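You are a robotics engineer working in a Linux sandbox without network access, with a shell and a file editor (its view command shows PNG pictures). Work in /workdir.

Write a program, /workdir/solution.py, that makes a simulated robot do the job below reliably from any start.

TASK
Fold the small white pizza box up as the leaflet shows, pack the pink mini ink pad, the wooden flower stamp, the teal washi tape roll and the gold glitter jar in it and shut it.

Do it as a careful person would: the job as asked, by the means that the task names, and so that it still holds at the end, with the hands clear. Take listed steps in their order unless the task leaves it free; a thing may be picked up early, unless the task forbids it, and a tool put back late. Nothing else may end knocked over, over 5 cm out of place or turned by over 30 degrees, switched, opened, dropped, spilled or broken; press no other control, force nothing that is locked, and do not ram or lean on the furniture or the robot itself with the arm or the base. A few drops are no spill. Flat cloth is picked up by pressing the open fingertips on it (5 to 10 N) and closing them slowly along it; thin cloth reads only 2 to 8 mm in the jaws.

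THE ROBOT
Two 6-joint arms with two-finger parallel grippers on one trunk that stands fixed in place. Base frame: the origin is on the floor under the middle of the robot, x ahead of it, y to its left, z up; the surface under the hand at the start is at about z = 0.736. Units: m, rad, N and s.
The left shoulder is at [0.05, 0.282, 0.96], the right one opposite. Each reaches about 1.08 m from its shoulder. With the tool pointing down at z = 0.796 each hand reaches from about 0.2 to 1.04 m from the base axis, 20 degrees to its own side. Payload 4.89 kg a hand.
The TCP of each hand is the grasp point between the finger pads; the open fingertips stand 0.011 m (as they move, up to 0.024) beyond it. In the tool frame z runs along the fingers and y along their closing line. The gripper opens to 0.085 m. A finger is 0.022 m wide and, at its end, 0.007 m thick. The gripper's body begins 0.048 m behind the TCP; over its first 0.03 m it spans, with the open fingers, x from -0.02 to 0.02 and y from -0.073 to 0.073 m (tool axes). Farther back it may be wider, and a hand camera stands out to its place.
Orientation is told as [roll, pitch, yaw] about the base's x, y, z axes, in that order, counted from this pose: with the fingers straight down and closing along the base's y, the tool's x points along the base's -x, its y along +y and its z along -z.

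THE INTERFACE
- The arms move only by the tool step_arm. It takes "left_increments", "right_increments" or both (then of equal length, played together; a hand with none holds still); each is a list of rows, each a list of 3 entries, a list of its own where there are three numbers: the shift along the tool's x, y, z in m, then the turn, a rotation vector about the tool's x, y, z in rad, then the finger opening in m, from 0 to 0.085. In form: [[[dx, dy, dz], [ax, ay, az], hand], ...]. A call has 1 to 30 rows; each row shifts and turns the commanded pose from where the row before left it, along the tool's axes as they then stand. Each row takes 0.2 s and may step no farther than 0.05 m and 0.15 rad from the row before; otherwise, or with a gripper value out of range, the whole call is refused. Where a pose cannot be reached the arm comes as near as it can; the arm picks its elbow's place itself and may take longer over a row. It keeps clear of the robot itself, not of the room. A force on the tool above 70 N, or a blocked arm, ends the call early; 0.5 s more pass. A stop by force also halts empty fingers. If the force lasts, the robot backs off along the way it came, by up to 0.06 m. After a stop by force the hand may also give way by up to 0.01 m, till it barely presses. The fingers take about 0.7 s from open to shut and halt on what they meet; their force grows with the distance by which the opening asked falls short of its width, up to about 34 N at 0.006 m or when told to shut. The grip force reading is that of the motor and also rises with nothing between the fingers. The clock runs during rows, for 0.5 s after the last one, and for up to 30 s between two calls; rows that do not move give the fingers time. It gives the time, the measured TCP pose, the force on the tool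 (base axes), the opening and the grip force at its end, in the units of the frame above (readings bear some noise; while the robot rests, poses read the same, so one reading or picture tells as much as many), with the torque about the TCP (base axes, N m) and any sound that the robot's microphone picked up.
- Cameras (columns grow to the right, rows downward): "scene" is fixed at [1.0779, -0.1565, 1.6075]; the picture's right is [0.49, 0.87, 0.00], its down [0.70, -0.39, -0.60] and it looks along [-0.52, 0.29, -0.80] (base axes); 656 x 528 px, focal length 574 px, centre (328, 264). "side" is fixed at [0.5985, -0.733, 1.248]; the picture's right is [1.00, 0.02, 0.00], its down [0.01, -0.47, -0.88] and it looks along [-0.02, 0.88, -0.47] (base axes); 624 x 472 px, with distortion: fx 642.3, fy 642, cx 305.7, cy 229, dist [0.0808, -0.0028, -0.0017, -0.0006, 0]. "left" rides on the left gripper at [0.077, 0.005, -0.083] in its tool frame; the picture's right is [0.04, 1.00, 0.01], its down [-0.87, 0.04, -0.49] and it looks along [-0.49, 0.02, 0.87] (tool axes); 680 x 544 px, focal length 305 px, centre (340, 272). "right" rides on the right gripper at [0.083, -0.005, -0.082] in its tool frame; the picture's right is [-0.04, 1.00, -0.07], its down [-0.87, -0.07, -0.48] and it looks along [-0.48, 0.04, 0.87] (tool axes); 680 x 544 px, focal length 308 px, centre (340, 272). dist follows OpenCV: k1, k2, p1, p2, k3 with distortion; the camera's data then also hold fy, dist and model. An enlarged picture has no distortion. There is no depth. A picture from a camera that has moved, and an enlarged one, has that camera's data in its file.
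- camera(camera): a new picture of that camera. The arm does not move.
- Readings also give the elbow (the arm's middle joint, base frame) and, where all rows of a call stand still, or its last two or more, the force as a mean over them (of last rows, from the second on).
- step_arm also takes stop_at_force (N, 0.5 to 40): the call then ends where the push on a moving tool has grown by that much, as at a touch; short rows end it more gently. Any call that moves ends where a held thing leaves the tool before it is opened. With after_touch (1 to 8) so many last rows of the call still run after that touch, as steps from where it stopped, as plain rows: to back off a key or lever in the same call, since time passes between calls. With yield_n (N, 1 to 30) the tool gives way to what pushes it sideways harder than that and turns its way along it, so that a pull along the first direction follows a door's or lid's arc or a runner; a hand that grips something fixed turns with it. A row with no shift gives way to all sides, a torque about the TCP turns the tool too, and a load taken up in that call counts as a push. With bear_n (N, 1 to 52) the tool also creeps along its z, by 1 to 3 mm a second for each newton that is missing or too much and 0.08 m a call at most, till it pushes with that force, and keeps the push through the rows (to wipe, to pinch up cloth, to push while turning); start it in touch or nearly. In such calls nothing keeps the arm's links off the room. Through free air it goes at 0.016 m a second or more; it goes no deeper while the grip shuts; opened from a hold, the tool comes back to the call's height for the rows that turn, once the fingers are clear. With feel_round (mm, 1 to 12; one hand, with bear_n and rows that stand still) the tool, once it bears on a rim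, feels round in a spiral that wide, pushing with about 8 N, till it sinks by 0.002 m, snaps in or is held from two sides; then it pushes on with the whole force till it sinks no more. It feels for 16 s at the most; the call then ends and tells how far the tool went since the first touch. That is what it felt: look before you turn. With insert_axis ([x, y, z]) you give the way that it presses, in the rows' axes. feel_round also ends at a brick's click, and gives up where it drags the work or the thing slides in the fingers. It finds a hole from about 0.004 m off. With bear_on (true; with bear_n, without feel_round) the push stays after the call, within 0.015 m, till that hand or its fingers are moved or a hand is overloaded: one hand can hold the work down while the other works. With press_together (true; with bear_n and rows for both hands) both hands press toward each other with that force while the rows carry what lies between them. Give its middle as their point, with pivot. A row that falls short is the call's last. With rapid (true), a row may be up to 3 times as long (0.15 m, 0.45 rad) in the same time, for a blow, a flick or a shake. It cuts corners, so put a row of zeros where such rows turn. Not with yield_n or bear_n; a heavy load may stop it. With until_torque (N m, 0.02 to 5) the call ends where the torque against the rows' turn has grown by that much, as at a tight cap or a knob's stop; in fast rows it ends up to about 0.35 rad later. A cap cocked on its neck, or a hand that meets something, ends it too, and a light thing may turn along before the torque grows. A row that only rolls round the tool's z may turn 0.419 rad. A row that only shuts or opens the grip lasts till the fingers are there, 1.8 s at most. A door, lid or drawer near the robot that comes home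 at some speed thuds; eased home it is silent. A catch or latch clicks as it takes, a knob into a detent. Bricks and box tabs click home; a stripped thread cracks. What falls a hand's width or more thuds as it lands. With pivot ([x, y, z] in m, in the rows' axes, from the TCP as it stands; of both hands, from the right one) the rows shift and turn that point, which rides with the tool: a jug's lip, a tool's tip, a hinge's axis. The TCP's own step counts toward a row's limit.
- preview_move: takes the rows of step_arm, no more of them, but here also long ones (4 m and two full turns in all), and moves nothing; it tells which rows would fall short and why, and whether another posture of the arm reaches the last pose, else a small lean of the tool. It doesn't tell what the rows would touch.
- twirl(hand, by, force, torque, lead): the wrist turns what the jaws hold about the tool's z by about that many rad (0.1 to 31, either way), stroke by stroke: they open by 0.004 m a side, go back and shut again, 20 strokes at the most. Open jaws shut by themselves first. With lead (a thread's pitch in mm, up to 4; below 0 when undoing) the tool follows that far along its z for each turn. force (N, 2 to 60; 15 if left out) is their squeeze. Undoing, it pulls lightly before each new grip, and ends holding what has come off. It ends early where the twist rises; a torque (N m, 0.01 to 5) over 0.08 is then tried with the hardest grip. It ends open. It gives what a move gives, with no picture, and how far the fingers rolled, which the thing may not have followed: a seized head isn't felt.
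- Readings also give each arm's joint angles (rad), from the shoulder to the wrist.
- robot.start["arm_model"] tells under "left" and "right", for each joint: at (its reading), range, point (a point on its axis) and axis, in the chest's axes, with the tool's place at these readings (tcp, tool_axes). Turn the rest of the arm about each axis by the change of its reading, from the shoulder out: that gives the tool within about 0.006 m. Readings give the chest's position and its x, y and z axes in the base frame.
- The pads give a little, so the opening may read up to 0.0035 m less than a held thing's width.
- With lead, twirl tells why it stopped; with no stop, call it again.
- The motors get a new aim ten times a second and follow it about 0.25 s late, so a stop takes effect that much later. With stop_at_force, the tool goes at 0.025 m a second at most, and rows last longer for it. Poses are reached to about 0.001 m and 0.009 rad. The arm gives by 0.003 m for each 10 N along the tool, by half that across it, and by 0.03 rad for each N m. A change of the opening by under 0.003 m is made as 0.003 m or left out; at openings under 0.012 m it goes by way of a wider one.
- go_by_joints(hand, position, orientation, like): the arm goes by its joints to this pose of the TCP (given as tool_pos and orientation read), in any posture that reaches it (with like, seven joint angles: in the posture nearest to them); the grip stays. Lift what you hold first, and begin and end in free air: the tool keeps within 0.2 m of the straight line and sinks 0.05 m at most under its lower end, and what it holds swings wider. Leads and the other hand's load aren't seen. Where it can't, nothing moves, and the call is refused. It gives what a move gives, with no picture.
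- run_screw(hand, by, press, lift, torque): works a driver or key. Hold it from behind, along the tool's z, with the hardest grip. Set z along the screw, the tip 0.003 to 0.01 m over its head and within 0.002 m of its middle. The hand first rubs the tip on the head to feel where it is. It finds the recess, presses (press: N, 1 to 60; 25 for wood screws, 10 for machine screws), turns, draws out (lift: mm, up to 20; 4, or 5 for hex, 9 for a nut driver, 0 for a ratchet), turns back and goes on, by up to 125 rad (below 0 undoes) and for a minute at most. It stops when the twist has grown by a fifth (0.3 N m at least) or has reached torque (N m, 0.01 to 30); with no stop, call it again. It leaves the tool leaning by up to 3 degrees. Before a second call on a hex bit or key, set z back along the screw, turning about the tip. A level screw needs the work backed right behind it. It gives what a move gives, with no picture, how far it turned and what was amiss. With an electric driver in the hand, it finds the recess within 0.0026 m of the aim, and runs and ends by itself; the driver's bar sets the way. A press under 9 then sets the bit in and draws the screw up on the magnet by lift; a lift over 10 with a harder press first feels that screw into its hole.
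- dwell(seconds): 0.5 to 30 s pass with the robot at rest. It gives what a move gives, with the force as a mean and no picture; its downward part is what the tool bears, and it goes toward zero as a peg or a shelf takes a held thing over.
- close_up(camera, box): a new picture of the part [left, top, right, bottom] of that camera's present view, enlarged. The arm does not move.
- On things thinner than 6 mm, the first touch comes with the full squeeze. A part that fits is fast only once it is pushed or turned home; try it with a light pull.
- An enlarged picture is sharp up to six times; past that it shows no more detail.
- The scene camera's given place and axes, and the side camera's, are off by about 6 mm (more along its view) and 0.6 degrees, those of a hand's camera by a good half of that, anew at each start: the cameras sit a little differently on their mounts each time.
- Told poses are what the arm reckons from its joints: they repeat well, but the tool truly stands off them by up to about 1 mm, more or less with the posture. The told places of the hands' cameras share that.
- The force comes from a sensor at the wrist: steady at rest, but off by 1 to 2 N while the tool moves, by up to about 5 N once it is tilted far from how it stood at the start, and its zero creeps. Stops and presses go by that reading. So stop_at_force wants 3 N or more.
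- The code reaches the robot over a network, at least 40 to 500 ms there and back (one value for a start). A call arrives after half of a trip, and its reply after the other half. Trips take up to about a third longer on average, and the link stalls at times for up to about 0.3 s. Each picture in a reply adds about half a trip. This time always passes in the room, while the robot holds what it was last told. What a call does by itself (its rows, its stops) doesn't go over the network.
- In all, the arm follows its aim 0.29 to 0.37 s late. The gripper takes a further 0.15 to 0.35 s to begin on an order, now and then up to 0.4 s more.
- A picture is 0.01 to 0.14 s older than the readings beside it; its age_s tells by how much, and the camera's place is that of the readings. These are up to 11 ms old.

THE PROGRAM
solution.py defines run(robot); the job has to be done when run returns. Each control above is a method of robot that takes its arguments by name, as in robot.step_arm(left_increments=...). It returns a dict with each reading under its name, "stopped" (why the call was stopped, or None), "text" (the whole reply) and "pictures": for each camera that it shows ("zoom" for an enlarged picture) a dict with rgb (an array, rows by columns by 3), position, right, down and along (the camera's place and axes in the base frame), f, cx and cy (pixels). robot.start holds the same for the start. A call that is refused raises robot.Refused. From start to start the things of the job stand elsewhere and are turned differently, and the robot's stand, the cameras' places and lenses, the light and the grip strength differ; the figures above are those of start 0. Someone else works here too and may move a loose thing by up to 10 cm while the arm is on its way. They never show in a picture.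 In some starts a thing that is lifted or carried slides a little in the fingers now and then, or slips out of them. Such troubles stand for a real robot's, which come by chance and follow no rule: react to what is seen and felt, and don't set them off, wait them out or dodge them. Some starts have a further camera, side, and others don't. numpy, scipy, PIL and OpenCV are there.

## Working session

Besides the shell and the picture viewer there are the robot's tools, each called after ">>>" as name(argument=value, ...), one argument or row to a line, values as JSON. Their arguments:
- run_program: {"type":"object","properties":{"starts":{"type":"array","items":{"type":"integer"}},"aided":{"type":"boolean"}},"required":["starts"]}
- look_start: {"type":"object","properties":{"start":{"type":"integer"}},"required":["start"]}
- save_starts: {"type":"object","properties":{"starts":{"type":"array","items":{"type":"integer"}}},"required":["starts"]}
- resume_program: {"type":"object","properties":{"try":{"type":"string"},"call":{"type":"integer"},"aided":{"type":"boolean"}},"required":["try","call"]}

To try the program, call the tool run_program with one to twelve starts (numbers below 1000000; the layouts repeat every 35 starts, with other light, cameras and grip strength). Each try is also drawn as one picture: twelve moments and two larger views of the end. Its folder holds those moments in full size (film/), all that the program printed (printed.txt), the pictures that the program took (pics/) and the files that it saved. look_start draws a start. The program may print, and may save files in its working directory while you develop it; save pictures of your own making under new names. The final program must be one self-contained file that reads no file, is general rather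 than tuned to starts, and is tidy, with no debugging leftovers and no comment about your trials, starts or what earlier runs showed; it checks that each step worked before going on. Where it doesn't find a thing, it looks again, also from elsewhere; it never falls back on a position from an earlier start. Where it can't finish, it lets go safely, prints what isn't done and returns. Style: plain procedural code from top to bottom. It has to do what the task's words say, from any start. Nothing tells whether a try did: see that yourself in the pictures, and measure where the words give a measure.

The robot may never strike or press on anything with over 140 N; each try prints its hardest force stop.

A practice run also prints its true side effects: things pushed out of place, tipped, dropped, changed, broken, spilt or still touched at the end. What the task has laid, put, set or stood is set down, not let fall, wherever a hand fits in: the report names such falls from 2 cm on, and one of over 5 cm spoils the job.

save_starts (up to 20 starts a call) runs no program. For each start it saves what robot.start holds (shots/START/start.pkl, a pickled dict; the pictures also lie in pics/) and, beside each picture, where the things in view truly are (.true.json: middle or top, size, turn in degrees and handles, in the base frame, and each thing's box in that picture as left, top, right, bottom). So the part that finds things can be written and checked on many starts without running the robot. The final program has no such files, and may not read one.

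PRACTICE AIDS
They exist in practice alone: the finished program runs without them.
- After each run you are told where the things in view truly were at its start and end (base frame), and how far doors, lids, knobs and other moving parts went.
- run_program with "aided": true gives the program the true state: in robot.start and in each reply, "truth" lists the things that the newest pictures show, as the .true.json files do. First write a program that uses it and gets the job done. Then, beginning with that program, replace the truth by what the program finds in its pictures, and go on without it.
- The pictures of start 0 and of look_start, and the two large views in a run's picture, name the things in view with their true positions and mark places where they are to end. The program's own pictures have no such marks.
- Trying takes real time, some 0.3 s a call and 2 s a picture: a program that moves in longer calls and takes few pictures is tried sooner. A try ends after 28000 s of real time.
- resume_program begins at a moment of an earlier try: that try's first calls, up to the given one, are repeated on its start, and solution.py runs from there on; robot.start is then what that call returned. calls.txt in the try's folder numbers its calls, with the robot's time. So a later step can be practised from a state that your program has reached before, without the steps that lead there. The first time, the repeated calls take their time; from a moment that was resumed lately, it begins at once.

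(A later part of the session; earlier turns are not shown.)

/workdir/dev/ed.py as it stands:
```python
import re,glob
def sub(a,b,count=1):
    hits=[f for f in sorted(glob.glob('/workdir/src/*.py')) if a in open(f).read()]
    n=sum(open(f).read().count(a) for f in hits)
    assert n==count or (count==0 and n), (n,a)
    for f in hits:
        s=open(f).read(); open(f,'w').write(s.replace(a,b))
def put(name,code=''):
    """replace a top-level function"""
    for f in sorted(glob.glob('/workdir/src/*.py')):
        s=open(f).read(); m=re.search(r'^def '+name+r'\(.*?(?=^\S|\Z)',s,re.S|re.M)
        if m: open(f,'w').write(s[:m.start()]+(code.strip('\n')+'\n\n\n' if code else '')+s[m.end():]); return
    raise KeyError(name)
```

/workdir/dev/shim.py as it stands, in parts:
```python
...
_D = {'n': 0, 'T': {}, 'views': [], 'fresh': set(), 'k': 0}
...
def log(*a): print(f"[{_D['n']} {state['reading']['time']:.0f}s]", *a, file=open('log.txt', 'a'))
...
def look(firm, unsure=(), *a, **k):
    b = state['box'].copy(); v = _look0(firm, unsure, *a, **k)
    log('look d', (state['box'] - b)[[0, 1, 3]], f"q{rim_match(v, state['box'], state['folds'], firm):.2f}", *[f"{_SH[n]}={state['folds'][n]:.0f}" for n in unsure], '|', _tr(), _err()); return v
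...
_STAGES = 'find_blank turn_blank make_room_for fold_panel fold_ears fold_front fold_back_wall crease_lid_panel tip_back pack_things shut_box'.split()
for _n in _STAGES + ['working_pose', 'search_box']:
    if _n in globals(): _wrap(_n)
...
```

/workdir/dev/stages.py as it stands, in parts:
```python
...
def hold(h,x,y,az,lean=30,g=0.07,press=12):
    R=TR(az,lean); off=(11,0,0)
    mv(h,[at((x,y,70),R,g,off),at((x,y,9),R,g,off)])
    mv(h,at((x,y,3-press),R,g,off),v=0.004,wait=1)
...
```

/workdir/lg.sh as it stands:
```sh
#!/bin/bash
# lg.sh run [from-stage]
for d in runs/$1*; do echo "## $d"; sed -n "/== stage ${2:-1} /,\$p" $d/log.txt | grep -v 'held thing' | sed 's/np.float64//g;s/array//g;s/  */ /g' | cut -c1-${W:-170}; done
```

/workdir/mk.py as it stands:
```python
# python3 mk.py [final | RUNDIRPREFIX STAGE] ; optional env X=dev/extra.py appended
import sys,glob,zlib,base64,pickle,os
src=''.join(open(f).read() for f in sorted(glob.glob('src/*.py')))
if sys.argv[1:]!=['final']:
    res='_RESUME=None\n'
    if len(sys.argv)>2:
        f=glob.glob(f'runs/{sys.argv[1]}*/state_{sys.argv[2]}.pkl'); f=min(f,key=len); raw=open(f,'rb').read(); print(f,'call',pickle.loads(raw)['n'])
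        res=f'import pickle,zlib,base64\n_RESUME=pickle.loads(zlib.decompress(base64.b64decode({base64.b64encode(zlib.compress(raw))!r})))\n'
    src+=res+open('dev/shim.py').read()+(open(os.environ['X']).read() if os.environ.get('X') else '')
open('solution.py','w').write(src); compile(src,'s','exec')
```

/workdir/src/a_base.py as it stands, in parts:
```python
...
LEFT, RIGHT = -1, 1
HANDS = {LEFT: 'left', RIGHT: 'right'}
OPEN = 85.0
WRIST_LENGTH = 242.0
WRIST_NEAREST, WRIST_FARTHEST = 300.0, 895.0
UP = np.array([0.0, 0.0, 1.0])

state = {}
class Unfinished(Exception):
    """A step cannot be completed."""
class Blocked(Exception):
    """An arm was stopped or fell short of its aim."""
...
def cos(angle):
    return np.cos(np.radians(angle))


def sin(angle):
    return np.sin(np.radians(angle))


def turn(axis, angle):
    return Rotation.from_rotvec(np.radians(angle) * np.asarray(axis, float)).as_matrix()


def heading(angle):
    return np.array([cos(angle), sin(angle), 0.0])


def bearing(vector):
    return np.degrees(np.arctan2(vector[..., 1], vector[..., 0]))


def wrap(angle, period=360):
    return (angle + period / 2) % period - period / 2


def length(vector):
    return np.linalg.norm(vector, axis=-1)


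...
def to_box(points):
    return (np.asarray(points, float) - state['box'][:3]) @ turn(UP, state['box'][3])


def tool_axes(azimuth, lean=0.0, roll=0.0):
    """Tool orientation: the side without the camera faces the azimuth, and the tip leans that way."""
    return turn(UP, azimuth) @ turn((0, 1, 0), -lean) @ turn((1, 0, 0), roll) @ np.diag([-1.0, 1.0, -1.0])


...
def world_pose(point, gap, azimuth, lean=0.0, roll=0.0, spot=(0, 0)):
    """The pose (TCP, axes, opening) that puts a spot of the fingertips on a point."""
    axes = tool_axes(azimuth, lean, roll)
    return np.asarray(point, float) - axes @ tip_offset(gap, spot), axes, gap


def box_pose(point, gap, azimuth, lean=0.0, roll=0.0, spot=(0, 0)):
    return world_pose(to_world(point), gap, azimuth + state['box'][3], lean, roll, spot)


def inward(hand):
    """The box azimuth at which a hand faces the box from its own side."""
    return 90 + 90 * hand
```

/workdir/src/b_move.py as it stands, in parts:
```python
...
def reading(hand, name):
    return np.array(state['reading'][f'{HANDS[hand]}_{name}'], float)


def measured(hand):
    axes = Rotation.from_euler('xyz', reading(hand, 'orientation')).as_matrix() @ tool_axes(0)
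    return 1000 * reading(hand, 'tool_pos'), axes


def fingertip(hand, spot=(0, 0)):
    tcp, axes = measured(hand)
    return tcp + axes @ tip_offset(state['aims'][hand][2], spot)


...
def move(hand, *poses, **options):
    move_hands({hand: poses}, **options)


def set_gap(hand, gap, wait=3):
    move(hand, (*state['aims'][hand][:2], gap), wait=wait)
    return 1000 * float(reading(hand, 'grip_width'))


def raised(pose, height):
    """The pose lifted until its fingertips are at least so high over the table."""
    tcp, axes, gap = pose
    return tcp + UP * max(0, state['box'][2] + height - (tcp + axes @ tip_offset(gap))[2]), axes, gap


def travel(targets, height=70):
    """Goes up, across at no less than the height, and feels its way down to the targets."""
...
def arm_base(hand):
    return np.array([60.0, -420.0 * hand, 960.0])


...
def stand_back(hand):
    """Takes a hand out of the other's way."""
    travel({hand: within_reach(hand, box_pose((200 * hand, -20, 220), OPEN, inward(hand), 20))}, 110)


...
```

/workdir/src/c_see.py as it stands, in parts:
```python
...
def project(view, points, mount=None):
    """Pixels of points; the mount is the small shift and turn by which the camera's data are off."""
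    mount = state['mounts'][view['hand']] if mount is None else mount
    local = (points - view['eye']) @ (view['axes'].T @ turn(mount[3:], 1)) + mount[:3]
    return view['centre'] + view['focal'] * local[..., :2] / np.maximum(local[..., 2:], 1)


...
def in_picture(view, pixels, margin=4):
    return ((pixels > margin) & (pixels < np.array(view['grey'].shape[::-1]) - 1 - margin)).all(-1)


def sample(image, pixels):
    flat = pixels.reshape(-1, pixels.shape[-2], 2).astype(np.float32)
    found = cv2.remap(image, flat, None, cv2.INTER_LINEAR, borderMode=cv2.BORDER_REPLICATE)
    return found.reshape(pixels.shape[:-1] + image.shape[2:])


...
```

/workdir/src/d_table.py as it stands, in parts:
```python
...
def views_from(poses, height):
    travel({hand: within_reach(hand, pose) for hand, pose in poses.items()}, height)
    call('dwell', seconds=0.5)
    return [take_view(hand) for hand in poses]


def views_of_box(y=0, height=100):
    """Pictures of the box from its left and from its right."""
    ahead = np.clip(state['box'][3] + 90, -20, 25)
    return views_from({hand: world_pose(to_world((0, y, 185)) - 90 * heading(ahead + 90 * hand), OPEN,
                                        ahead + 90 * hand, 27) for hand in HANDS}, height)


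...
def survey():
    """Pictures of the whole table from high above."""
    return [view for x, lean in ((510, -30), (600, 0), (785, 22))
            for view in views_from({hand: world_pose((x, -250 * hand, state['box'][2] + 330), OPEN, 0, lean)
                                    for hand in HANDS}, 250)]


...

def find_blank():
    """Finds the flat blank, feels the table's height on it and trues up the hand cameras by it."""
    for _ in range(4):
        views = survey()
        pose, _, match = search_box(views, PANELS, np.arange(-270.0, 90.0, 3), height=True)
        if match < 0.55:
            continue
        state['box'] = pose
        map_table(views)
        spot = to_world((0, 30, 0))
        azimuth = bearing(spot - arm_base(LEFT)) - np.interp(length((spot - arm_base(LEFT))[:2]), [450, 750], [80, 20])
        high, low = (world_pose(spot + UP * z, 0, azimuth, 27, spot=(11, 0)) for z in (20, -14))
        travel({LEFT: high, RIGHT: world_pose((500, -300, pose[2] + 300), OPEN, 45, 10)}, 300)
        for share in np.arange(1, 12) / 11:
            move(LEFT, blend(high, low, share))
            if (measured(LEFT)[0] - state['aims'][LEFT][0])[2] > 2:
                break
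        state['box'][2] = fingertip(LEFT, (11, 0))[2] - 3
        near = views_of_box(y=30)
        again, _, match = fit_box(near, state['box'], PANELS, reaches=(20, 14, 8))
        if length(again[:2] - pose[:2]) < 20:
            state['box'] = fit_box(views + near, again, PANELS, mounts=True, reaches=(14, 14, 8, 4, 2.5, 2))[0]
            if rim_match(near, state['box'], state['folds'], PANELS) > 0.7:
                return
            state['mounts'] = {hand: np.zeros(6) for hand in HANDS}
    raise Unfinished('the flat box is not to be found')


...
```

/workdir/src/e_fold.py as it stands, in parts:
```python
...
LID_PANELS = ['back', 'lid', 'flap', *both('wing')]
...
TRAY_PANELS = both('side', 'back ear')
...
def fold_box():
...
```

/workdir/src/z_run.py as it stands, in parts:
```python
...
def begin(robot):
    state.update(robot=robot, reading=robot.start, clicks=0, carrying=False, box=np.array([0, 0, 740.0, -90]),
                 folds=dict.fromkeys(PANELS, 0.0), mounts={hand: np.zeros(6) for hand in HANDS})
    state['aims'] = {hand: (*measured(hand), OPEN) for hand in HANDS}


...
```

```bash
cd /workdir && cat > src/f_pack.py <<'E'
# ---------------------------------------------------------------- packing

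OPEN_BOX = ['floor', *TRAY_PANELS, *LID_PANELS]
BOARD, FLOOR = 8.0, 3.0

# Thing: its usual length, width and height, the turn after which it looks the same, the mix of the colour
# channels in which it stands out, and the part of its top that does so.
THINGS = {
    'ink pad': ((50, 50, 21), 360, (1, -1.5, 0.5),
                lambda p: (abs(p.real) < 25) & (abs(p.imag) < 25) & ((abs(p.real) > 21) | (abs(p.imag - 6.5) > 14.5))),
    'stamp': ((46, 34, 25), 180, (1, 0, 0),
              lambda p: (abs(p.real) < 23) & (abs(p.imag) < 17) & (abs(p) > 11.6 - 1.2 * np.cos(6 * np.angle(p)))),
    'tape roll': ((44.5, 44.5, 20), 1, (-1, 1, 0), lambda p: (abs(p) > 16) & (abs(p) < 22.2)),
    'glitter jar': ((36.5, 36.5, 28), 1, (0.5, 0, 0.5), lambda p: abs(p) < 18.2),
}
# Each thing's place in the box and the hand's azimuth there; the fingers have room in any order.
SLOTS = {'ink pad': (-29, 34, 90), 'stamp': (-37, -33, 180), 'tape roll': (31, -30, 90), 'glitter jar': (40, 35, 180)}


def slopes(image):
    return np.dstack(np.gradient(cv2.GaussianBlur(image.astype(np.float32), (0, 0), 1)))


def from_above(view, around, radius, height, cell=1.0):
    """Cells about a place at a height over the table, the logarithm of their colours, and which of them show."""
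    count = int(radius / cell)
    cells = around[:2] + cell * (np.indices((2 * count + 1,) * 2).transpose(1, 2, 0) - count)
    pixels = project(view, np.dstack([cells, np.full(cells.shape[:2], state['box'][2] + height)]))
    return cells, np.log(sample(view['rgb'], pixels) + 20), in_picture(view, pixels)


def spot_thing(view, name, around, radius, foot=BOARD, cell=1.0):
    """The best match of a thing's top near a place in a picture: how good it is, its place, yaw and size."""
    size, period, mix, shape = THINGS[name]
    cells, colours, seen = from_above(view, around, radius + 40, foot + size[2], cell)
    edges = slopes(colours @ mix)
    edges *= (seen / np.hypot(length(edges), 0.03))[..., None]
    half, matches = int(40 / cell), []
    fine = cell * (np.indices((4 * half + 2,) * 2).T @ (1j, 1) - (2 * half + 0.5) * (1 + 1j)) / 2
    for yaw, scale in product(np.arange(0, period, 5 * cell), np.arange(0.88, 1.13, 0.03 * cell)):
        drawn = shape(fine / scale * np.exp(-1j * np.radians(yaw))).astype(np.float32)
        stencil = slopes(cv2.resize(drawn, None, fx=0.5, fy=0.5))
        _, match, _, (j, i) = cv2.minMaxLoc(cv2.matchTemplate(edges, stencil / length(stencil).sum(), cv2.TM_CCORR))
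        matches.append({'match': match, 'place': cells[i + half, j + half], 'yaw': yaw, 'size': scale * np.array(size)})
    return max(matches, key=lambda found: found['match'])


def view_above(place):
    """A picture from straight above a place, with the hand off to its right."""
    axes = tool_axes(max(bearing(place - arm_base(RIGHT)[:2]) - 100, -80), -12)
    return views_from({RIGHT: (np.r_[place, state['box'][2] + 265] - axes @ HAND_CAMERA, axes, OPEN)}, 170)[0]


def in_box(place):
    return abs(to_box((*place, 0))[:2]).max() < 60


def footing(view, place):
    """The height of what a thing stands on: the box, the yellowish board or the table."""
    cells, colours, seen = from_above(view, place, 200, BOARD, 2)
    yellow, near = colours[seen] @ (0.5, 0.5, -1), abs(length(cells[seen] - place) - 42) < 8
    return FLOOR if in_box(place) else BOARD * (np.mean(yellow[near] > np.percentile(yellow, 20) + 0.17) > 0.2)


def find_things(names, views):
    """Searches pictures of the whole table for things."""
    for name in names:
        spotted = [spot_thing(view, name, state['box'] + 150 * np.r_[heading(-90), 0], 380, cell=2.0) for view in views]
        state['things'][name] = max(spotted, key=lambda found: found['match'])


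def look_at_thing(name):
    """Finds a thing from straight above, and its neighbours with it."""
    things = state['things']
    for _ in range(5):
        view = view_above(things[name]['place'])
        for other in THINGS:
            found = spot_thing(view, other, view['eye'], 150, FLOOR if in_box(things[other]['place']) else BOARD)
            things[other].update(found if found['match'] > 0.64 else {'match': 0})
        if not things[name]['match']:
            find_things([name], survey())
            stand_back(LEFT)
        elif length(things[name]['place'] - view['eye'][:2]) < 35:
            return footing(view, things[name]['place'])
    raise Unfinished(f'the {name} is not to be found')


def distance_to_thing(points, name):
    thing = state['things'][name]
    local = abs((points[..., :2] - thing['place']) @ turn(UP, thing['yaw'])[:2, :2])
    if THINGS[name][1] == 1:
        return length(local) - thing['size'][0] / 2
    beyond = local - thing['size'][:2] / 2
    return length(beyond.clip(0)) + beyond.max(-1).clip(None, 0)


def best_grip(name):
    """The room that the open fingers have round a thing at the best azimuth, and that azimuth."""
    thing, options = state['things'][name], []
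    section = np.array(list(product((-11, 0, 11), np.outer(list(HANDS), thing['size'][1] / 2 + np.r_[4, 10, 17]).flat, [0])))
    for azimuth in wrap(thing['yaw'] + np.arange(0, 360, {360: 90, 180: 180, 1: 10}[THINGS[name][1]]) - 35) + 35:
        fingers = section @ turn(UP, azimuth).T + (*thing['place'], 0)
        room = min(abs(abs(to_box(fingers)[:, :2]).max(1) - 78).min() - 4, 10,
                   *[distance_to_thing(fingers, other).min() for other in THINGS if other != name])
        if abs(azimuth - 35) < 105:
            options.append((room - abs(azimuth - 45) / 100, azimuth))
    return max(options)


def pick_up(name, foot):
    thing, (room, azimuth) = state['things'][name], best_grip(name)
    gap = thing['size'][1] + np.clip(8 + room, 6, 14)
    grip = world_pose((*thing['place'], state['box'][2] + foot + 3), thing['size'][1], azimuth)[:2]
    travel({RIGHT: raised((*grip, gap), 55)}, 55)
    travel({RIGHT: (*grip, gap)}, 55)
    width = set_gap(RIGHT, 0, wait=5)
    state['carrying'] = abs(width - thing['size'][1]) < 8
    if not state['carrying']:
        raise Blocked('missed')
    return width


def set_down(name, width):
    """Carries the thing just over the wall and lowers it until the floor bears it."""
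    def slot(z):
        return (*box_pose((*SLOTS[name][:2], z + 3), width, SLOTS[name][2])[:2], 0)

    move(RIGHT, raised(state['aims'][RIGHT], 50), step=12, wait=1)
    move(RIGHT, slot(49), step=25, wait=3)
    try:
        move(RIGHT, slot(FLOOR + 8), step=10, stop_at_force=4)
        move(RIGHT, slot(FLOOR - 6), step=1.2, stop_at_force=4)
    except Blocked as stop:
        if 'held thing' in str(stop) or measured(RIGHT)[0][2] > slot(FLOOR + 14)[0][2]:
            raise
    state['things'][name].update(place=fingertip(RIGHT)[:2], yaw=state['box'][3] + SLOTS[name][2])
    let_go()


def let_go():
    state['carrying'] = False
    set_gap(RIGHT, min(1000 * float(reading(RIGHT, 'grip_width')) + 9, OPEN), wait=4)
    move(RIGHT, raised(state['aims'][RIGHT], 60), step=15)


def unpacked_things():
    """Looks into the box and names what it does not hold."""
    views, missing = look(OPEN_BOX, height=170), []
    for name, thing in state['things'].items():
        found = max((spot_thing(view, name, state['box'], 80, FLOOR) for view in views), key=lambda f: f['match'])
        if in_box(found['place']) and found['match'] > (0.45 if length(found['place'] - thing['place']) < 10 else 0.7):
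            thing.update(found)
        else:
            missing.append(name)
    return missing


def pack_things():
    find_things(THINGS, [view for view in survey() if view['hand'] == RIGHT])
    for _ in range(12):
        missing = unpacked_things()
        if not missing:
            return
        try:
            stand_back(LEFT)
            name = max(missing, key=best_grip)
            set_down(name, pick_up(name, look_at_thing(name)))
        except Blocked:
            let_go()
    raise Unfinished('not packed: ' + ', '.join(missing))


E
cat > src/g_shut.py <<'E'
# ---------------------------------------------------------------- shutting the lid

def on_lid(angle, along, off):
    """The y and z of a point so far along the lid and off its outer face; the back wall goes up first."""
    back = min(angle, 90)
    return np.array([81.6 + 39.1 * cos(back) + along * cos(angle) + off * sin(angle),
                     1.5 + 39.1 * sin(back) + along * sin(angle) - off * cos(angle)])


def lid_finger(y, z, roll=-10):
    """The left hand is open, and its rear finger leads the lid."""
    return box_pose((-14, y, z), 80, inward(LEFT), 15, roll, (0, 40))


def steady_finger(x, y, z, gap=0):
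    return box_pose((x, y, z), gap, inward(RIGHT), 35)


def swing_lid():
    """The right hand holds the box by its front wall until the lid is well over."""
    travel({RIGHT: steady_finger(45, -78.2, 24, 24), LEFT: lid_finger(265, 200)}, 190)
    set_gap(RIGHT, 0)
    move(LEFT, lid_finger(265, 80), step=20)
    move(LEFT, *[lid_finger(*on_lid(angle, 153, 2) - (0, 22)) for angle in range(35, 91, 5)],
         *[lid_finger(*on_lid(angle, 131, 1.5)) for angle in range(95, 136, 5)], step=20, wait=1)
    set_gap(RIGHT, 22)
    move(RIGHT, steady_finger(70, -78, 58, 22), steady_finger(170, -90, 90, 22), step=15)
    move(LEFT, *[lid_finger(*on_lid(angle, 131, 1.5)) for angle in range(140, 163, 5)], step=20, wait=1)


def tuck_flap():
    """With the right hand behind the back wall, the left one's front finger bends the flap in as the lid goes down."""
    def tuck(front, ajar, roll):
        rear = front + 80 * cos(roll)
        return lid_finger(rear, 46.5 + (81.6 - rear) * np.tan(np.radians(ajar)), roll)

    move(RIGHT, steady_finger(170, 130, 70), steady_finger(20, 125, 60), steady_finger(-5, 115, 28))
    move(RIGHT, steady_finger(-5, 94, 28), step=6, wait=1)
    for stage in ((-110, 20, 8), (-94, 18, 8), (-80, 17, 8), (-70, 17, 8), (-60, 17, 8), (-62, 12, 6), (-66, 8, 3),
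                  (-70, 8, 0), (-72, 4, -4), (-72, 0, -6)):
        move(LEFT, tuck(*stage), step=4, wait=1)
    move(LEFT, raised(state['aims'][LEFT], 85), step=6)
    move(RIGHT, steady_finger(20, 125, 40), steady_finger(150, 130, 70), step=15)


def press_lid():
    above, home = (box_pose((0, -55, z), 60, 90) for z in (75, 38))
    travel({LEFT: above}, 75)
    with suppress(Blocked):
        move(LEFT, home, step=3, stop_at_force=10)


def lid_height(views):
    """The height at which the two hands' pictures agree on the lid's print; zero if they do nowhere."""
    heights, agreement = np.arange(36, 60, 0.5), []
    for height in heights:
        prints = [from_above(view, state['box'], 45, height)[1] @ (1, 0, -1) for view in views]
        agreement.append(np.corrcoef(prints[0].ravel(), prints[1].ravel())[0, 1])
    return heights[np.argmax(agreement)] * (max(agreement) > 0.7)


def shut_box():
    for _ in range(3):
        with suppress(Blocked):
            swing_lid()
            tuck_flap()
            press_lid()
        if abs(lid_height(views_of_box(height=190)) - 42) < 2.5:
            return
        look(TRAY_PANELS, height=200)
    raise Unfinished('the lid does not stay shut')


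E
python3 - <<'E'
import sys; sys.path.insert(0,'dev')
from ed import *
sub("WRIST_NEAREST, WRIST","HAND_CAMERA = np.array([80.0, 0.0, -82.0])\nWRIST_NEAREST, WRIST") if False else None
sub("UP = np.array([0.0, 0.0, 1.0])","HAND_CAMERA = np.array([80.0, 0.0, -82.0])\nUP = np.array([0.0, 0.0, 1.0])")
sub("    find_blank()\n    fold_box()\n","    find_blank()\n    fold_box()\n    pack_things()\n    shut_box()\n")
sub("clicks=0, carrying=False,","clicks=0, carrying=False, things={},")
s=open('dev/shim.py').read()
s=s.replace("['working_pose', 'search_box']","['working_pose', 'search_box', 'unpacked_things', 'pick_up', 'lid_height', 'footing']")
s+='''
_IT={'ink pad':'pink mini ink pad','stamp':'wooden flower stamp','tape roll':'teal washi tape roll','glitter jar':'gold glitter jar'}
_spot0 = spot_thing
def spot_thing(view, name, *a, **k):
    f = _spot0(view, name, *a, **k); t = _D['T'].get(_IT[name])
    print(_D['n'], name, a[1], f"q{f['match']:.2f}", to_box((*f['place'], 0))[:2], f['size'][1], *([f['place'] - 1000 * np.array(t['centre'][:2]), wrap(f['yaw'] - t['yaw'], 90), t['size'][1], t['tilt']] if t else []), file=open('spots.txt', 'a'))
    return f
'''
open('dev/shim.py','w').write(s)
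E
python3 mk.py 046_start22 15
```

```text
runs/046_start22/state_15.pkl call 303
```

>>> resume_program(
  try="046_start22",
  call=303,
  aided=true,
)

```text
start 22: the program crashed; ended at 1275 s after 200 calls; force stops 0; side effects: none; picture: runs/048_start22/film.png
truly, at the start (base frame, m): small white pizza box middle [0.645, 0.168, 0.749], turned 57.0 degrees; pink mini ink pad middle [0.557, -0.166, 0.766], turned -176.0 degrees; small white pizza box inside top [0.644, 0.169, 0.75], turned 57.0 degrees; wooden flower stamp middle [0.492, -0.156, 0.769], turned -90.0 degrees; teal washi tape roll middle [0.593, -0.082, 0.765], turned 54.0 degrees; gold glitter jar middle [0.508, -0.08, 0.77], turned 126.0 degrees; flowered tea towel middle [0.653, -0.485, 0.769], its own corners [[0.658, -0.335, 0.748], [0.709, -0.47, 0.75], [0.586, -0.557, 0.749], [0.673, -0.486, 0.811]], 22% lying open; small white pizza box back wall middle [0.56, 0.222, 0.749], turned to -0.0 degrees (shut 90.0, open 0.0); small white pizza box left back ear middle [0.509, 0.141, 0.749], turned to 0.0 degrees (shut 90.0, open 0.0); small white pizza box left side middle [0.593, 0.087, 0.749], turned to 0.0 degrees (shut 90.0, open 0.0); small white pizza box right back ear middle [0.612, 0.303, 0.749], turned to 0.0 degrees (shut 90.0, open 0.0); small white pizza box right side middle [0.697, 0.249, 0.749], turned to 0.0 degrees (shut 90.0, open 0.0); small white pizza box lid middle [0.479, 0.274, 0.749], turned to 0.0 degrees (shut 90.0, open 0.0); small goods board middle [0.536, -0.124, 0.752], turned 159.0 degrees; small white pizza box front wall middle [0.73, 0.113, 0.749], turned to -0.0 degrees (shut 90.0, open 0.0); small white pizza box left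 lid wing middle [0.43, 0.203, 0.749], turned to 0.0 degrees (shut 90.0, open 0.0)
truly, at the end (base frame, m): small white pizza box middle [0.601, 0.189, 0.749], turned -69.0 degrees; pink mini ink pad middle [0.624, 0.227, 0.761], turned -159.0 degrees; small white pizza box inside top [0.603, 0.189, 0.75], turned -69.0 degrees; wooden flower stamp middle [0.56, 0.21, 0.763], turned -69.0 degrees; teal washi tape roll middle [0.585, 0.149, 0.76], turned 25.0 degrees; gold glitter jar middle [0.649, 0.163, 0.765], turned -173.0 degrees; small white pizza box lid flap middle [0.66, 0.212, 0.939], turned to 35.2 degrees (shut 90.0, open 0.0); small white pizza box lid middle [0.685, 0.222, 0.854], turned to 51.2 degrees (shut 90.0, open 0.0); small white pizza box right lid wing middle [0.697, 0.15, 0.854], turned to 93.9 degrees (shut 90.0, open 0.0); small white pizza box left lid wing middle [0.646, 0.282, 0.854], turned to 95.6 degrees (shut 90.0, open 0.0); small white pizza box back wall middle [0.689, 0.223, 0.764], turned to 50.9 degrees (shut 90.0, open 0.0); small white pizza box right back ear middle [0.696, 0.167, 0.769], turned to 85.3 degrees (shut 90.0, open 0.0); small white pizza box left back ear middle [0.656, 0.269, 0.769], turned to 85.3 degrees (shut 90.0, open 0.0); pizza box leaflet middle [1.037, 0.145, 0.88], turned -90.0 degrees; small white pizza box right side middle [0.629, 0.117, 0.769], turned to 88.6 degrees (shut 90.0, open 0.0); small white pizza box left side middle [0.573, 0.26, 0.769], turned to 88.6 degrees (shut 90.0, open 0.0)
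truly, parts that move: small white pizza box back wall turns from 90 (shut) to 0 (open) degrees: -0 at the start, -0.5 to 90.6 on the way, 50.9 at the end; small white pizza box left back ear turns from 90 (shut) to 0 (open) degrees: 0 at the start, -22.5 to 151.1 on the way, 85.3 at the end; small white pizza box left side turns from 90 (shut) to 0 (open) degrees: 0 at the start, 0 to 143.9 on the way, 88.6 at the end; small white pizza box right back ear turns from 90 (shut) to 0 (open) degrees: 0 at the start, -20.3 to 153.6 on the way, 85.3 at the end; small white pizza box right side turns from 90 (shut) to 0 (open) degrees: 0 at the start, 0 to 143.1 on the way, 88.6 at the end; small white pizza box lid turns from 90 (shut) to 0 (open) degrees: 0 at the start, 0 to 90.5 on the way, 51.2 at the end; small white pizza box front wall turns from 90 (shut) to 0 (open) degrees: -0 at the start, -0.1 to 90.7 on the way, 89.4 at the end; small white pizza box left lid wing turns from 90 (shut) to 0 (open) degrees: 0 at the start, 0 to 160.5 on the way, 95.6 at the end
Traceback (most recent call last):
  File "solution.py", line 1279, in run
    shut_box()
    ~~~~~~~~^^
  File "solution.py", line 1321, in g
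    r = f(*a, **k)
  File "solution.py", line 1262, in shut_box
    look(TRAY_PANELS, height=200)
    ~~~~^^^^^^^^^^^^^^^^^^^^^^^^^
  File "solution.py", line 1311, in look
    b = state['box'].copy(); v = _look0(firm, unsure, *a, **k)
                                 ~~~~~~^^^^^^^^^^^^^^^^^^^^^^^
  File "solution.py", line 558, in look
    raise Unfinished('the box is not to be found')
<run_path>.Unfinished: the box is not to be found
```

```bash
cd /workdir && ./lg.sh 048 15; cut -c1-100 runs/048_start22/spots.txt | sed 's/  */ /g' | paste - - ; tail -42 runs/048_start22/trace.txt | sed 's/  */ /g' | cut -c1-190
```

```text
## runs/048_start22
[303 796s] == stage 15 make_room_for ('packing', ['floor', (' [596.4 185.2 746.9 -81.4]
[303 796s] == stage 16 pack_things () [596.4 185.2 746.9 -81.4]
[322 829s] look d [ 0.2 -0.2 0. ] q0.84 | LS88 RS88 LBE83 RBE84 LFE90 RFE90 WT79 IW100 LW96 RW94 true [-0.1 -0.6 2.1] y-81 t0
[322 829s] unpacked_things ['ink pad', 'stamp', 'tape roll', 'glitter jar']
[327 847s] footing 8.0
[331 865s] pick_up 47.199999999999996
[335 875s] >> ["stopped in row 9 (right hand): the force on the tool changed by as much as was asked; the commanded pose now lies on the row's line, as far along as the t
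[341 885s] look d [ 0. 0.1 -0. ] q0.83 | LS88 RS88 LBE83 RBE84 LFE90 RFE90 WT79 IW100 LW96 RW94 true [ 0.1 -0.7 2.1] y-81 t0
[341 885s] unpacked_things ['ink pad', 'stamp', 'glitter jar']
[346 903s] footing 8.0
[350 921s] pick_up 35.6
[354 932s] >> ["stopped in row 11 (right hand): the force on the tool changed by as much as was asked; the commanded pose now lies on the row's line, as far along as the 
[360 940s] look d [-0. -0. 0.] q0.81 | LS88 RS88 LBE83 RBE84 LFE90 RFE90 WT79 IW100 LW96 RW94 true [ 0.1 -0.6 2.1] y-81 t0
[360 940s] unpacked_things ['ink pad', 'stamp']
[365 958s] footing 8.0
[368 973s] >> ["stopped in row 5 (right hand): the force on the tool changed by as much as was asked; the commanded pose now lies on the row's line, as far along as the t
[374 982s] look d [ 0. 0.1 -0. ] q0.81 | LS88 RS88 LBE83 RBE84 LFE90 RFE90 WT79 IW100 LW96 RW94 true [ 0.2 -0.7 2.1] y-81 t0
[374 982s] unpacked_things ['ink pad', 'stamp']
[383 1015s] footing 8.0
[387 1032s] pick_up 49.5
[391 1043s] >> ["stopped in row 10 (right hand): the force on the tool changed by as much as was asked; the commanded pose now lies on the row's line, as far along as the
[397 1052s] look d [-0.2 -0.2 0. ] q0.77 | LS88 RS88 LBE83 RBE84 LFE90 RFE90 WT79 IW100 LW96 RW94 true [ 0. -0.5 2.1] y-81 t0
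[397 1052s] unpacked_things ['stamp']
[402 1071s] footing 8.0
[406 1090s] pick_up 35.3
[410 1102s] >> ["stopped in row 11 (right hand): the force on the tool changed by as much as was asked; the commanded pose now lies on the row's line, as far along as the
[416 1110s] look d [-0. 0.1 -0. ] q0.74 | LS88 RS88 LBE83 RBE84 LFE90 RFE90 WT79 IW100 LW96 RW94 true [ 0.1 -0.5 2.1] y-81 t0
[416 1110s] unpacked_things []
[416 1110s] == stage 17 shut_box () [596.5 185.2 746.9 -81.4]
[442 1181s] >> ["stopped in row 12 (left hand): the force on the tool changed by as much as was asked; the commanded pose now lies on the row's line, as far along as the 
[447 1188s] lid_height 0.0
[452 1194s] search_box (([600.9, 188.6, 746.9, -68.5]), (0.5052633458682161))
[467 1215s] search_box (([601.3, 187.7, 746.9, -68.6]), (0.4775972903060171))
[472 1225s] search_box (([601.1, 188.3, 746.9, -68.2]), (0.5072249387754963))
[485 1245s] search_box (([601.2, 187.7, 746.9, -68.5]), (0.47126721970952473))
[490 1255s] search_box (([600.9, 188.3, 746.9, -68.6]), (0.5086018898782145))
[503 1274s] search_box (([601.2, 187.9, 746.9, -68.6]), (0.48088047590919564))
317 ink pad 380 q0.13 [ 264.6 -418.1] 44.0 [-334.6 27.2] -34.0 0.05 0	317 ink pad 380 q0.85 [342.1 -92. ] 49.99999999999999 [-0.6 -0.8] -4.0 0.05 0
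317 ink pad 380 q0.08 [539.4 36. ] 44.0 [ 155.4 -176.8] -44.0 0.05 0	317 stamp 380 q0.57 [ 320.4 -155.5] 33.99999999999999 [-1.6 1.2] 0.0 0.035 0
317 stamp 380 q0.69 [ 320.7 -153.5] 33.99999999999999 [0.4 1.2] 0.0 0.035 0	317 stamp 380 q0.30 [225. 311.9] 29.92 [446.4 165.2] 0.0 0.035 0
317 tape roll 380 q0.14 [ 246.2 -124.1] 39.160000000000004 [-82.6 5.2] 36.0 0.047 0	317 tape roll 380 q0.86 [264.4 -43.9] 49.83999999999998 [-0.6 -0.8] 36.0 0.047 0
317 tape roll 380 q0.05 [320.7 315.7] 39.160000000000004 [363.4 -2.8] 36.0 0.047 0	317 glitter jar 380 q0.47 [ 205.3 -368.7] 40.87999999999999 [-245.6 7.2] -36.0 0.036 0
317 glitter jar 380 q0.83 [ 247.9 -126.4] 34.309999999999995 [0.4 1.2] -36.0 0.036 0	317 glitter jar 380 q0.39 [293.9 299.5] 32.12 [428.4 19.2] -36.0 0.036 0
322 ink pad 80 q0.10 [-44.6 66.4] 44.0 [ 98.6 405. ] 6.0 0.05 0	322 ink pad 80 q0.11 [-79.6 -51.7] 56.00000000000001 [-23.4 422. ] 6.0 0.05 0
322 stamp 80 q0.36 [ 70.4 -69.3] 36.04 [ 46.6 261. ] 5.0 0.035 0	322 stamp 80 q0.28 [-18.1 47.2] 38.080000000000005 [148.6 366. ] 10.0 0.035 0
322 tape roll 80 q0.11 [-40.9 63.8] 45.83500000000001 [ 60.6 317. ] 36.0 0.047 0	322 tape roll 80 q0.09 [ 55.7 -73.2] 39.160000000000004 [-60.4 201. ] 36.0 0.047 0
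322 glitter jar 80 q0.41 [ 73. -52.5] 37.595000000000006 [ 47.6 185. ] -36.0 0.036 0	322 glitter jar 80 q0.35 [52.2 50.8] 35.405 [146.6 221. ] -36.0 0.036 0
327 ink pad 150 q0.77 [339.3 -92.2] 51.500000000000014 [-0.7 1.8] 1.0 0.05 0	327 stamp 150 q0.70 [ 319.7 -154.9] 35.02000000000001 [-0.7 1.8] 0.0 0.035 0
327 tape roll 150 q0.91 [263.6 -44.3] 47.17 [-0.7 -0.2] 36.0 0.047 0	327 glitter jar 150 q0.91 [ 248. -126.9] 35.405 [0.3 0.8] -36.0 0.036 0
341 ink pad 80 q0.20 [ 11.1 -27. ] 51.500000000000014 [ 14.6 336.2] -44.0 0.05 0	341 ink pad 80 q0.24 [ 46.2 -22.1] 44.0 [ 24.6 302.2] 1.0 0.05 0
341 stamp 80 q0.36 [ 70.3 -70.3] 36.04 [ 45.6 261.2] 5.0 0.035 0	341 stamp 80 q0.32 [ 64.6 -41.1] 32.980000000000004 [ 73.6 271.2] 5.0 0.035 0
341 tape roll 80 q0.72 [ 29.1 -28.7] 48.50500000000002 [0.6 1.2] -13.0 0.047 0	341 tape roll 80 q0.76 [ 33.2 -28.3] 48.50500000000002 [ 1.6 -2.8] -13.0 0.047 0
341 glitter jar 80 q0.46 [ 73. -52.5] 37.595000000000006 [ 47.6 185.2] -36.0 0.036 0	341 glitter jar 80 q0.47 [ 6.7 -42.5] 40.88 [ 47.6 252.2] -36.0 0.036 0
346 ink pad 150 q0.29 [333.8 -95.6] 44.0 [-5.1 6.9] 1.0 0.05 0	346 stamp 150 q0.73 [ 319.9 -154.2] 35.02000000000001 [-0.1 1.9] 0.0 0.035 0
346 tape roll 150 q0.31 [ 249.1 -127.3] 39.160000000000004 [ -64.1 -231.1] -13.0 0.047 0	346 glitter jar 150 q0.91 [ 248.1 -127.2] 35.405 [-0.1 0.9] -36.0 0.036 0
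360 ink pad 80 q0.20 [18.7 -9.9] 56.00000000000001 [ 32.6 331.2] -14.0 0.05 0	360 ink pad 80 q0.23 [ 45.1 -23. ] 45.5 [ 23.6 303.2] 1.0 0.05 0
360 stamp 80 q0.41 [39.9 36.4] 31.96 [146.6 307.2] 25.0 0.035 0	360 stamp 80 q0.31 [ 64.6 -41.1] 32.980000000000004 [ 73.6 271.2] 0.0 0.035 0
360 tape roll 80 q0.72 [ 29. -28.7] 48.50500000000002 [0.6 1.2] -13.0 0.047 0	360 tape roll 80 q0.75 [ 33.1 -28.3] 48.50500000000002 [ 1.6 -2.8] -13.0 0.047 0
360 glitter jar 80 q0.80 [39.9 36.4] 37.595000000000006 [1.6 0.2] 5.0 0.036 0	360 glitter jar 80 q0.70 [39.7 35.5] 35.405 [0.6 0.2] 5.0 0.036 0
365 ink pad 150 q0.88 [340.4 -92.6] 50.0 [-1.1 0.8] 1.0 0.05 0	365 stamp 150 q0.67 [ 319.8 -155.2] 35.02000000000001 [-1.1 1.8] 0.0 0.035 0
365 tape roll 150 q0.27 [351.4 -93.3] 44.5 [ -15.1 -327.2] -13.0 0.047 0	365 glitter jar 150 q0.58 [348.6 -84.8] 33.215 [ -72.1 -323.2] 5.0 0.036 0
374 ink pad 80 q0.20 [ 17.6 -10.7] 56.00000000000001 [ 34.7 261.3] -15.0 0.05 0	374 ink pad 80 q0.23 [ 43.5 -13.6] 50.0 [ 35.7 235.3] 5.0 0.05 0
374 stamp 80 q0.41 [38.7 35.6] 31.96 [145.7 308.3] 15.0 0.035 0	374 stamp 80 q0.32 [ 65.6 -41.2] 32.980000000000004 [ 73.7 270.3] 5.0 0.035 0
374 tape roll 80 q0.72 [ 28.1 -28.5] 48.50500000000002 [0.7 2.3] -13.0 0.047 0	374 tape roll 80 q0.76 [ 33.2 -28.3] 48.50500000000002 [ 1.7 -2.7] -13.0 0.047 0
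374 glitter jar 80 q0.81 [36.8 35.9] 39.78500000000001 [0.7 3.3] 5.0 0.036 0	374 glitter jar 80 q0.80 [39.7 35.5] 35.405 [0.7 0.3] 5.0 0.036 0
379 ink pad 150 q0.87 [270.4 -83.7] 50.0 [0.1 0.4] 0.0 0.05 0	379 stamp 150 q0.66 [ 320.5 -154. ] 35.02000000000001 [0.1 1.4] 0.0 0.035 0
379 tape roll 150 q0.24 [270.4 -83.7] 43.165000000000006 [ -17.9 -245.6] -13.0 0.047 0	379 glitter jar 150 q0.56 [278.6 -76.9] 34.31 [ -74.9 -252.6] 5.0 0.036 0
383 ink pad 150 q0.90 [270.3 -84.4] 50.0 [-0.6 0.4] 0.0 0.05 0	383 stamp 150 q0.69 [ 319.5 -154.5] 35.02000000000001 [-0.6 2.4] 0.0 0.035 0
383 tape roll 150 q0.26 [281.4 -85.1] 44.5 [ -17.6 -256.6] -13.0 0.047 0	383 glitter jar 150 q0.58 [278.6 -76.6] 34.31 [ -74.6 -252.6] 5.0 0.036 0
397 ink pad 80 q0.69 [-27.2 34.4] 48.50000000000001 [ 0.5 -0.9] 1.0 0.05 0	397 ink pad 80 q0.65 [-28.3 33.6] 51.500000000000014 [-0.5 0.1] 1.0 0.05 0
397 stamp 80 q0.45 [-40.5 33.4] 34.0 [131.5 386.1] 10.0 0.035 0	397 stamp 80 q0.50 [-24.2 26.9] 34.0 [127.5 369.1] 10.0 0.035 0
397 tape roll 80 q0.73 [ 28.2 -27.5] 48.50500000000002 [1.5 2.1] -13.0 0.047 0	397 tape roll 80 q0.75 [ 33.1 -28.3] 48.50500000000002 [ 1.5 -2.9] -13.0 0.047 0
397 glitter jar 80 q0.85 [39.9 36.4] 36.5 [1.5 0.1] 5.0 0.036 0	397 glitter jar 80 q0.90 [39.7 35.5] 35.405 [0.5 0.1] 5.0 0.036 0
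402 ink pad 150 q0.10 [ 440.7 -315.5] 53.0 [-275.6 -515.8] -14.0 0.05 0	402 stamp 150 q0.71 [ 319.4 -154.6] 32.980000000000004 [-0.6 2.2] 0.0 0.035 0
402 tape roll 150 q0.13 [ 311.2 -155.3] 39.160000000000004 [ -82.6 -296.8] -13.0 0.047 0	402 glitter jar 150 q0.33 [ 220.1 -296.3] 32.12 [-300.6 -227.8] 5.0 0.036 0
416 ink pad 80 q0.73 [-27.2 34.4] 48.50000000000001 [ 0.5 -0.8] 1.0 0.05 0	416 ink pad 80 q0.60 [-28.3 33.6] 53.0 [-0.5 0.2] 1.0 0.05 0
416 stamp 80 q0.89 [-34.3 -33.3] 34.0 [ 0.5 -0.8] 1.0 0.035 0	416 stamp 80 q0.88 [-36.3 -33. ] 35.02000000000001 [0.5 1.2] 1.0 0.035 0
416 tape roll 80 q0.73 [ 28.1 -28.5] 49.84 [0.5 2.2] -13.0 0.047 0	416 tape roll 80 q0.76 [ 32.2 -28.1] 49.84 [ 1.5 -1.8] -13.0 0.047 0
416 glitter jar 80 q0.89 [39.9 36.5] 37.595000000000006 [1.5 0.2] 5.0 0.036 0	416 glitter jar 80 q0.88 [39.7 35.5] 35.405 [0.5 0.2] 5.0 0.036 0
436 l[-15.1 -31. 57.5] F[-1.3 -1.7 8.3] g82.8 LBE89 RBE89 LFE90 BW88 FW89 WT77 IW102 LID81 FLAP99 LW96 true [-1.2 -2.3 2.1] y-81 t0
437 l[-15.1 -30.8 55.7] F[-0.9 -2.8 11.9] g84.5 LBE89 RBE89 LFE90 BW88 FW89 WT77 IW102 LID83 FLAP96 LW96 true [-1.2 -2.3 2.1] y-82 t0
438 l[-15.2 -33.7 79.2] F[-0.7 1.4 -0.1] g77.5 LBE89 RBE89 LFE90 BW87 FW89 WT77 IW102 LID74 FLAP73 LW96 true [-0.2 -2.5 2.1] y-81 t0
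439 l[-15.5 -32.8 84.6] F[-1. 0.7 -0.6] g80.9 r[-4.8 93.8 28.5] F[-0.7 1.3 0.7] g0.0 LBE89 RBE89 LFE90 BW87 FW89 WT77 IW102 LID71 FLAP71 LW96 true [-0.3 -3.4 2.1] y-81 t0
440 r[149.6 130.1 70.5] F[-1. 0.1 0.3] g0.0 LS88 LFE90 RFE90 FW89 WT77 IW102 LID73 FLAP71 LW96 RW94 true [-0.3 -3.4 2.1] y-81 t0
441 l[ 0.1 -55.2 80.7] F[-0.8 1.3 0.3] g61.1 LS88 LFE90 RFE90 FW89 WT77 IW102 LID82 FLAP67 LW96 RW94 true [-3.1 5.1 2.1] y-69 t0
442 l[ 0.5 -55. 49.2] F[-0.3 0.9 2.8] g60.4 LS89 LFE90 RFE90 FW89 WT77 IW102 LID90 FLAP20 LW96 RW94 true [-3.1 5.1 2.1] y-69 t0
443 l[-86.5 -0.1 182.9] F[-0.7 0.7 -1.4] g84.8 r[ 84.6 0.7 178.4] F[-0.1 0.9 0.5] g84.8 LS89 RS89 LBE85 LFE90 RFE90 WT77 LID51 FLAP35 LW96 RW94 true [-3.1 5.1 2.1] y-69 t0
444 l[-89.6 -0.2 184.5] F[-1. 0.8 -1. ] g84.8 r[ 89.3 0.4 184.5] F[-0.4 0.5 1.1] g84.8 LS89 RS89 LBE85 LFE90 RFE90 WT77 LID51 FLAP35 LW96 RW94 true [-3.1 5.1 2.1] y-69 t0
445 LS89 RS89 LBE85 LFE90 RFE90 WT77 LID51 FLAP35 LW96 RW94 true [-3.1 5.1 2.1] y-69 t0
448 l[-89.6 -0.6 199.4] F[-0.9 0.5 -1.4] g84.8 r[ 89.5 0.6 200. ] F[-0.7 0.1 0.1] g84.8 LS89 RS89 LBE85 LFE90 RFE90 WT77 LID51 FLAP35 LW96 RW94 true [-3.1 5.1 2.1] y-69 t0
449 l[-89.8 -0.6 184.5] F[-0.6 0.4 -0.7] g84.8 r[ 89.5 0.8 185.3] F[-0.4 0.3 0.7] g84.8 LS89 RS89 LBE85 LFE90 RFE90 WT77 LID51 FLAP35 LW96 RW94 true [-3.1 5.1 2.1] y-69 t0
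450 LS89 RS89 LBE85 LFE90 RFE90 WT77 LID51 FLAP35 LW96 RW94 true [-3.1 5.1 2.1] y-69 t0
453 l[-75.8 -76.9 330.1] F[-2.6 3.1 0.2] g84.8 r[ 417.1 -150.3 330.7] F[-1.3 0.3 0.2] g84.8 LS89 LFE90 RFE90 FW89 WT77 IW102 LID51 FLAP35 LW96 RW94 true [-3.1 5.1 2.1] y-69 t0
454 l[-77.1 -76. 330.3] F[-2.2 3. -0.1] g84.8 r[ 416.9 -150.3 330.7] F[-1.1 0.3 0.3] g84.8 LS89 LBE85 LFE90 FW89 WT77 IW102 LID51 FLAP35 LW96 RW94 true [-3.1 5.1 2.1] y-69 t0
455 LS89 LBE85 LFE90 FW89 WT77 IW102 LID51 FLAP35 LW96 RW94 true [-3.1 5.1 2.1] y-69 t0
458 l[-64.8 13.3 329.6] F[-0.2 0.9 -0.3] g84.8 r[430.6 -61. 330.1] F[0. 0.3 0.2] g84.8 LS89 LBE85 LFE90 BW51 WT77 IW102 LID51 FLAP35 LW96 RW94 true [-3.1 5.1 2.1] y-69 t0
459 l[-62.7 13.8 329.8] F[-0.3 1.2 -0.4] g84.8 r[430.7 -60.9 330. ] F[-0.1 0.2 0.2] g84.8 LS89 LBE85 LFE90 BW51 WT77 IW102 LID51 FLAP35 LW96 RW94 true [-3.1 5.1 2.1] y-69 t0
460 LS89 LBE85 LFE90 BW51 WT77 IW102 LID51 FLAP35 LW96 RW94 true [-3.1 5.1 2.1] y-69 t0
463 l[-34.7 195.9 330.3] F[ 1.1 -0.3 -0.5] g84.8 r[457.9 122. 330.2] F[-0.7 0.5 0.3] g84.8 LS89 RS89 LBE85 RBE85 BW51 LID51 FLAP35 LW96 RW94 true [-3.1 5.1 2.1] y-69 t0
464 l[-35.9 196.9 330.1] F[ 1.6 -0.2 -0.5] g84.8 r[457.9 122. 330.1] F[-0.6 0.6 0.5] g84.8 LS89 RS89 LBE85 RBE85 BW51 LID51 FLAP35 LW96 RW94 true [-3.1 5.1 2.1] y-69 t0
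465 LS89 RS89 LBE85 RBE85 BW51 LID51 FLAP35 LW96 RW94 true [-3.1 5.1 2.1] y-69 t0
468 l[-90.3 0.6 200.3] F[-1.1 0.8 -0.8] g84.8 r[ 90.4 -0.2 199.8] F[-0.6 0.3 1.1] g84.8 LS89 RS89 LBE85 LFE90 RFE90 WT77 LID51 FLAP35 LW96 RW94 true [-3.1 5.1 2.1] y-69 t0
469 l[-90.4 0.4 184.6] F[-1.1 0.4 -0.7] g84.8 r[ 90.4 0.5 184.9] F[-0.2 0.9 0.7] g84.8 LS89 RS89 LBE85 LFE90 RFE90 WT77 LID51 FLAP35 LW96 RW94 true [-3.1 5.1 2.1] y-69 t0
470 LS89 RS89 LBE85 LFE90 RFE90 WT77 LID51 FLAP35 LW96 RW94 true [-3.1 5.1 2.1] y-69 t0
473 l[-78. -75.5 330.3] F[-2.3 2.7 0.3] g84.8 r[ 416.8 -149.7 331.1] F[-1.1 0.4 -0.7] g84.8 LS89 LBE85 LFE90 FW89 WT77 IW102 LID51 FLAP35 LW96 RW94 true [-3.1 5.1 2.1] y-69 t0
474 l[-76.6 -76.1 330.1] F[-2.5 3.2 0.3] g84.8 r[ 417.7 -150.6 330. ] F[-1.1 0.2 0. ] g84.8 LS89 LBE85 LFE90 FW89 WT77 IW102 LID51 FLAP35 LW96 RW94 true [-3.1 5.1 2.1] y-69 t0
475 LS89 LBE85 LFE90 FW89 WT77 IW102 LID51 FLAP35 LW96 RW94 true [-3.1 5.1 2.1] y-69 t0
478 l[-63.5 13. 330.3] F[-0. 1.2 0.2] g84.8 r[431.1 -61.5 329.6] F[-0.9 -0.3 0.2] g84.8 LS89 LBE85 LFE90 BW51 WT77 IW102 LID51 FLAP35 LW96 RW94 true [-3.1 5.1 2.1] y-69 t0
479 LS89 LBE85 LFE90 BW51 WT77 IW102 LID51 FLAP35 LW96 RW94 true [-3.1 5.1 2.1] y-69 t0
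482 l[-36.4 196. 329.4] F[ 1.6 0.2 -0.4] g84.8 r[458.6 121.5 329.6] F[-0. 0.4 -0.3] g84.8 LS89 RS89 LBE85 RBE85 BW51 LID51 FLAP35 LW96 RW94 true [-3.1 5.1 2.1] y-69 t0
483 LS89 RS89 LBE85 RBE85 BW51 LID51 FLAP35 LW96 RW94 true [-3.1 5.1 2.1] y-69 t0
486 l[-89.4 -0.3 200.5] F[-0.8 1. -1.3] g84.8 r[ 90.4 -1.2 199.4] F[0.1 0.4 0.6] g84.8 LS89 RS89 LBE85 LFE90 RFE90 WT77 LID51 FLAP35 LW96 RW94 true [-3.1 5.1 2.1] y-69 t0
487 l[-89.7 -0.3 185.2] F[-0.9 0.4 -0.6] g84.8 r[ 90.4 0.4 184.7] F[-0.9 0.8 1.4] g84.8 LS89 RS89 LBE85 LFE90 RFE90 WT77 LID51 FLAP35 LW96 RW94 true [-3.1 5.1 2.1] y-69 t0
488 LS89 RS89 LBE85 LFE90 RFE90 WT77 LID51 FLAP35 LW96 RW94 true [-3.1 5.1 2.1] y-69 t0
491 l[-77.1 -76.1 330.6] F[-2.3 3.6 -0.2] g84.8 r[ 417.5 -150.4 329.7] F[-1.4 0.3 -0.6] g84.8 LS89 LBE85 LFE90 FW89 WT77 IW102 LID51 FLAP35 LW96 RW94 true [-3.1 5.1 2.1] y-69 t0
492 LS89 LBE85 LFE90 FW89 WT77 IW102 LID51 FLAP35 LW96 RW94 true [-3.1 5.1 2.1] y-69 t0
495 l[-63.7 12.7 330.4] F[-0. 1.1 -0.1] g84.8 r[431. -61.3 329.9] F[-0.3 0. -0.2] g84.8 LS89 LBE85 LFE90 BW51 WT77 IW102 LID51 FLAP35 LW96 RW94 true [-3.1 5.1 2.1] y-69 t0
496 LS89 LBE85 LFE90 BW51 WT77 IW102 LID51 FLAP35 LW96 RW94 true [-3.1 5.1 2.1] y-69 t0
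499 l[-36.4 196. 330.6] F[ 1. -0. -0.8] g84.8 r[458.6 121.3 330.9] F[-0.5 0.2 0.2] g84.8 LS89 RS89 LBE85 RBE85 BW51 LID51 FLAP35 LW96 RW94 true [-3.1 5.1 2.1] y-69 t0
500 l[-36.5 195.8 330.6] F[ 1.4 -0.3 -0.5] g84.8 r[458.4 122.7 329.6] F[-0.6 -0.1 0. ] g84.8 LS89 RS89 LBE85 RBE85 BW51 LID51 FLAP35 LW96 RW94 true [-3.1 5.1 2.1] y-69 t0
501 LS89 RS89 LBE85 RBE85 BW51 LID51 FLAP35 LW96 RW94 true [-3.1 5.1 2.1] y-69 t0
```

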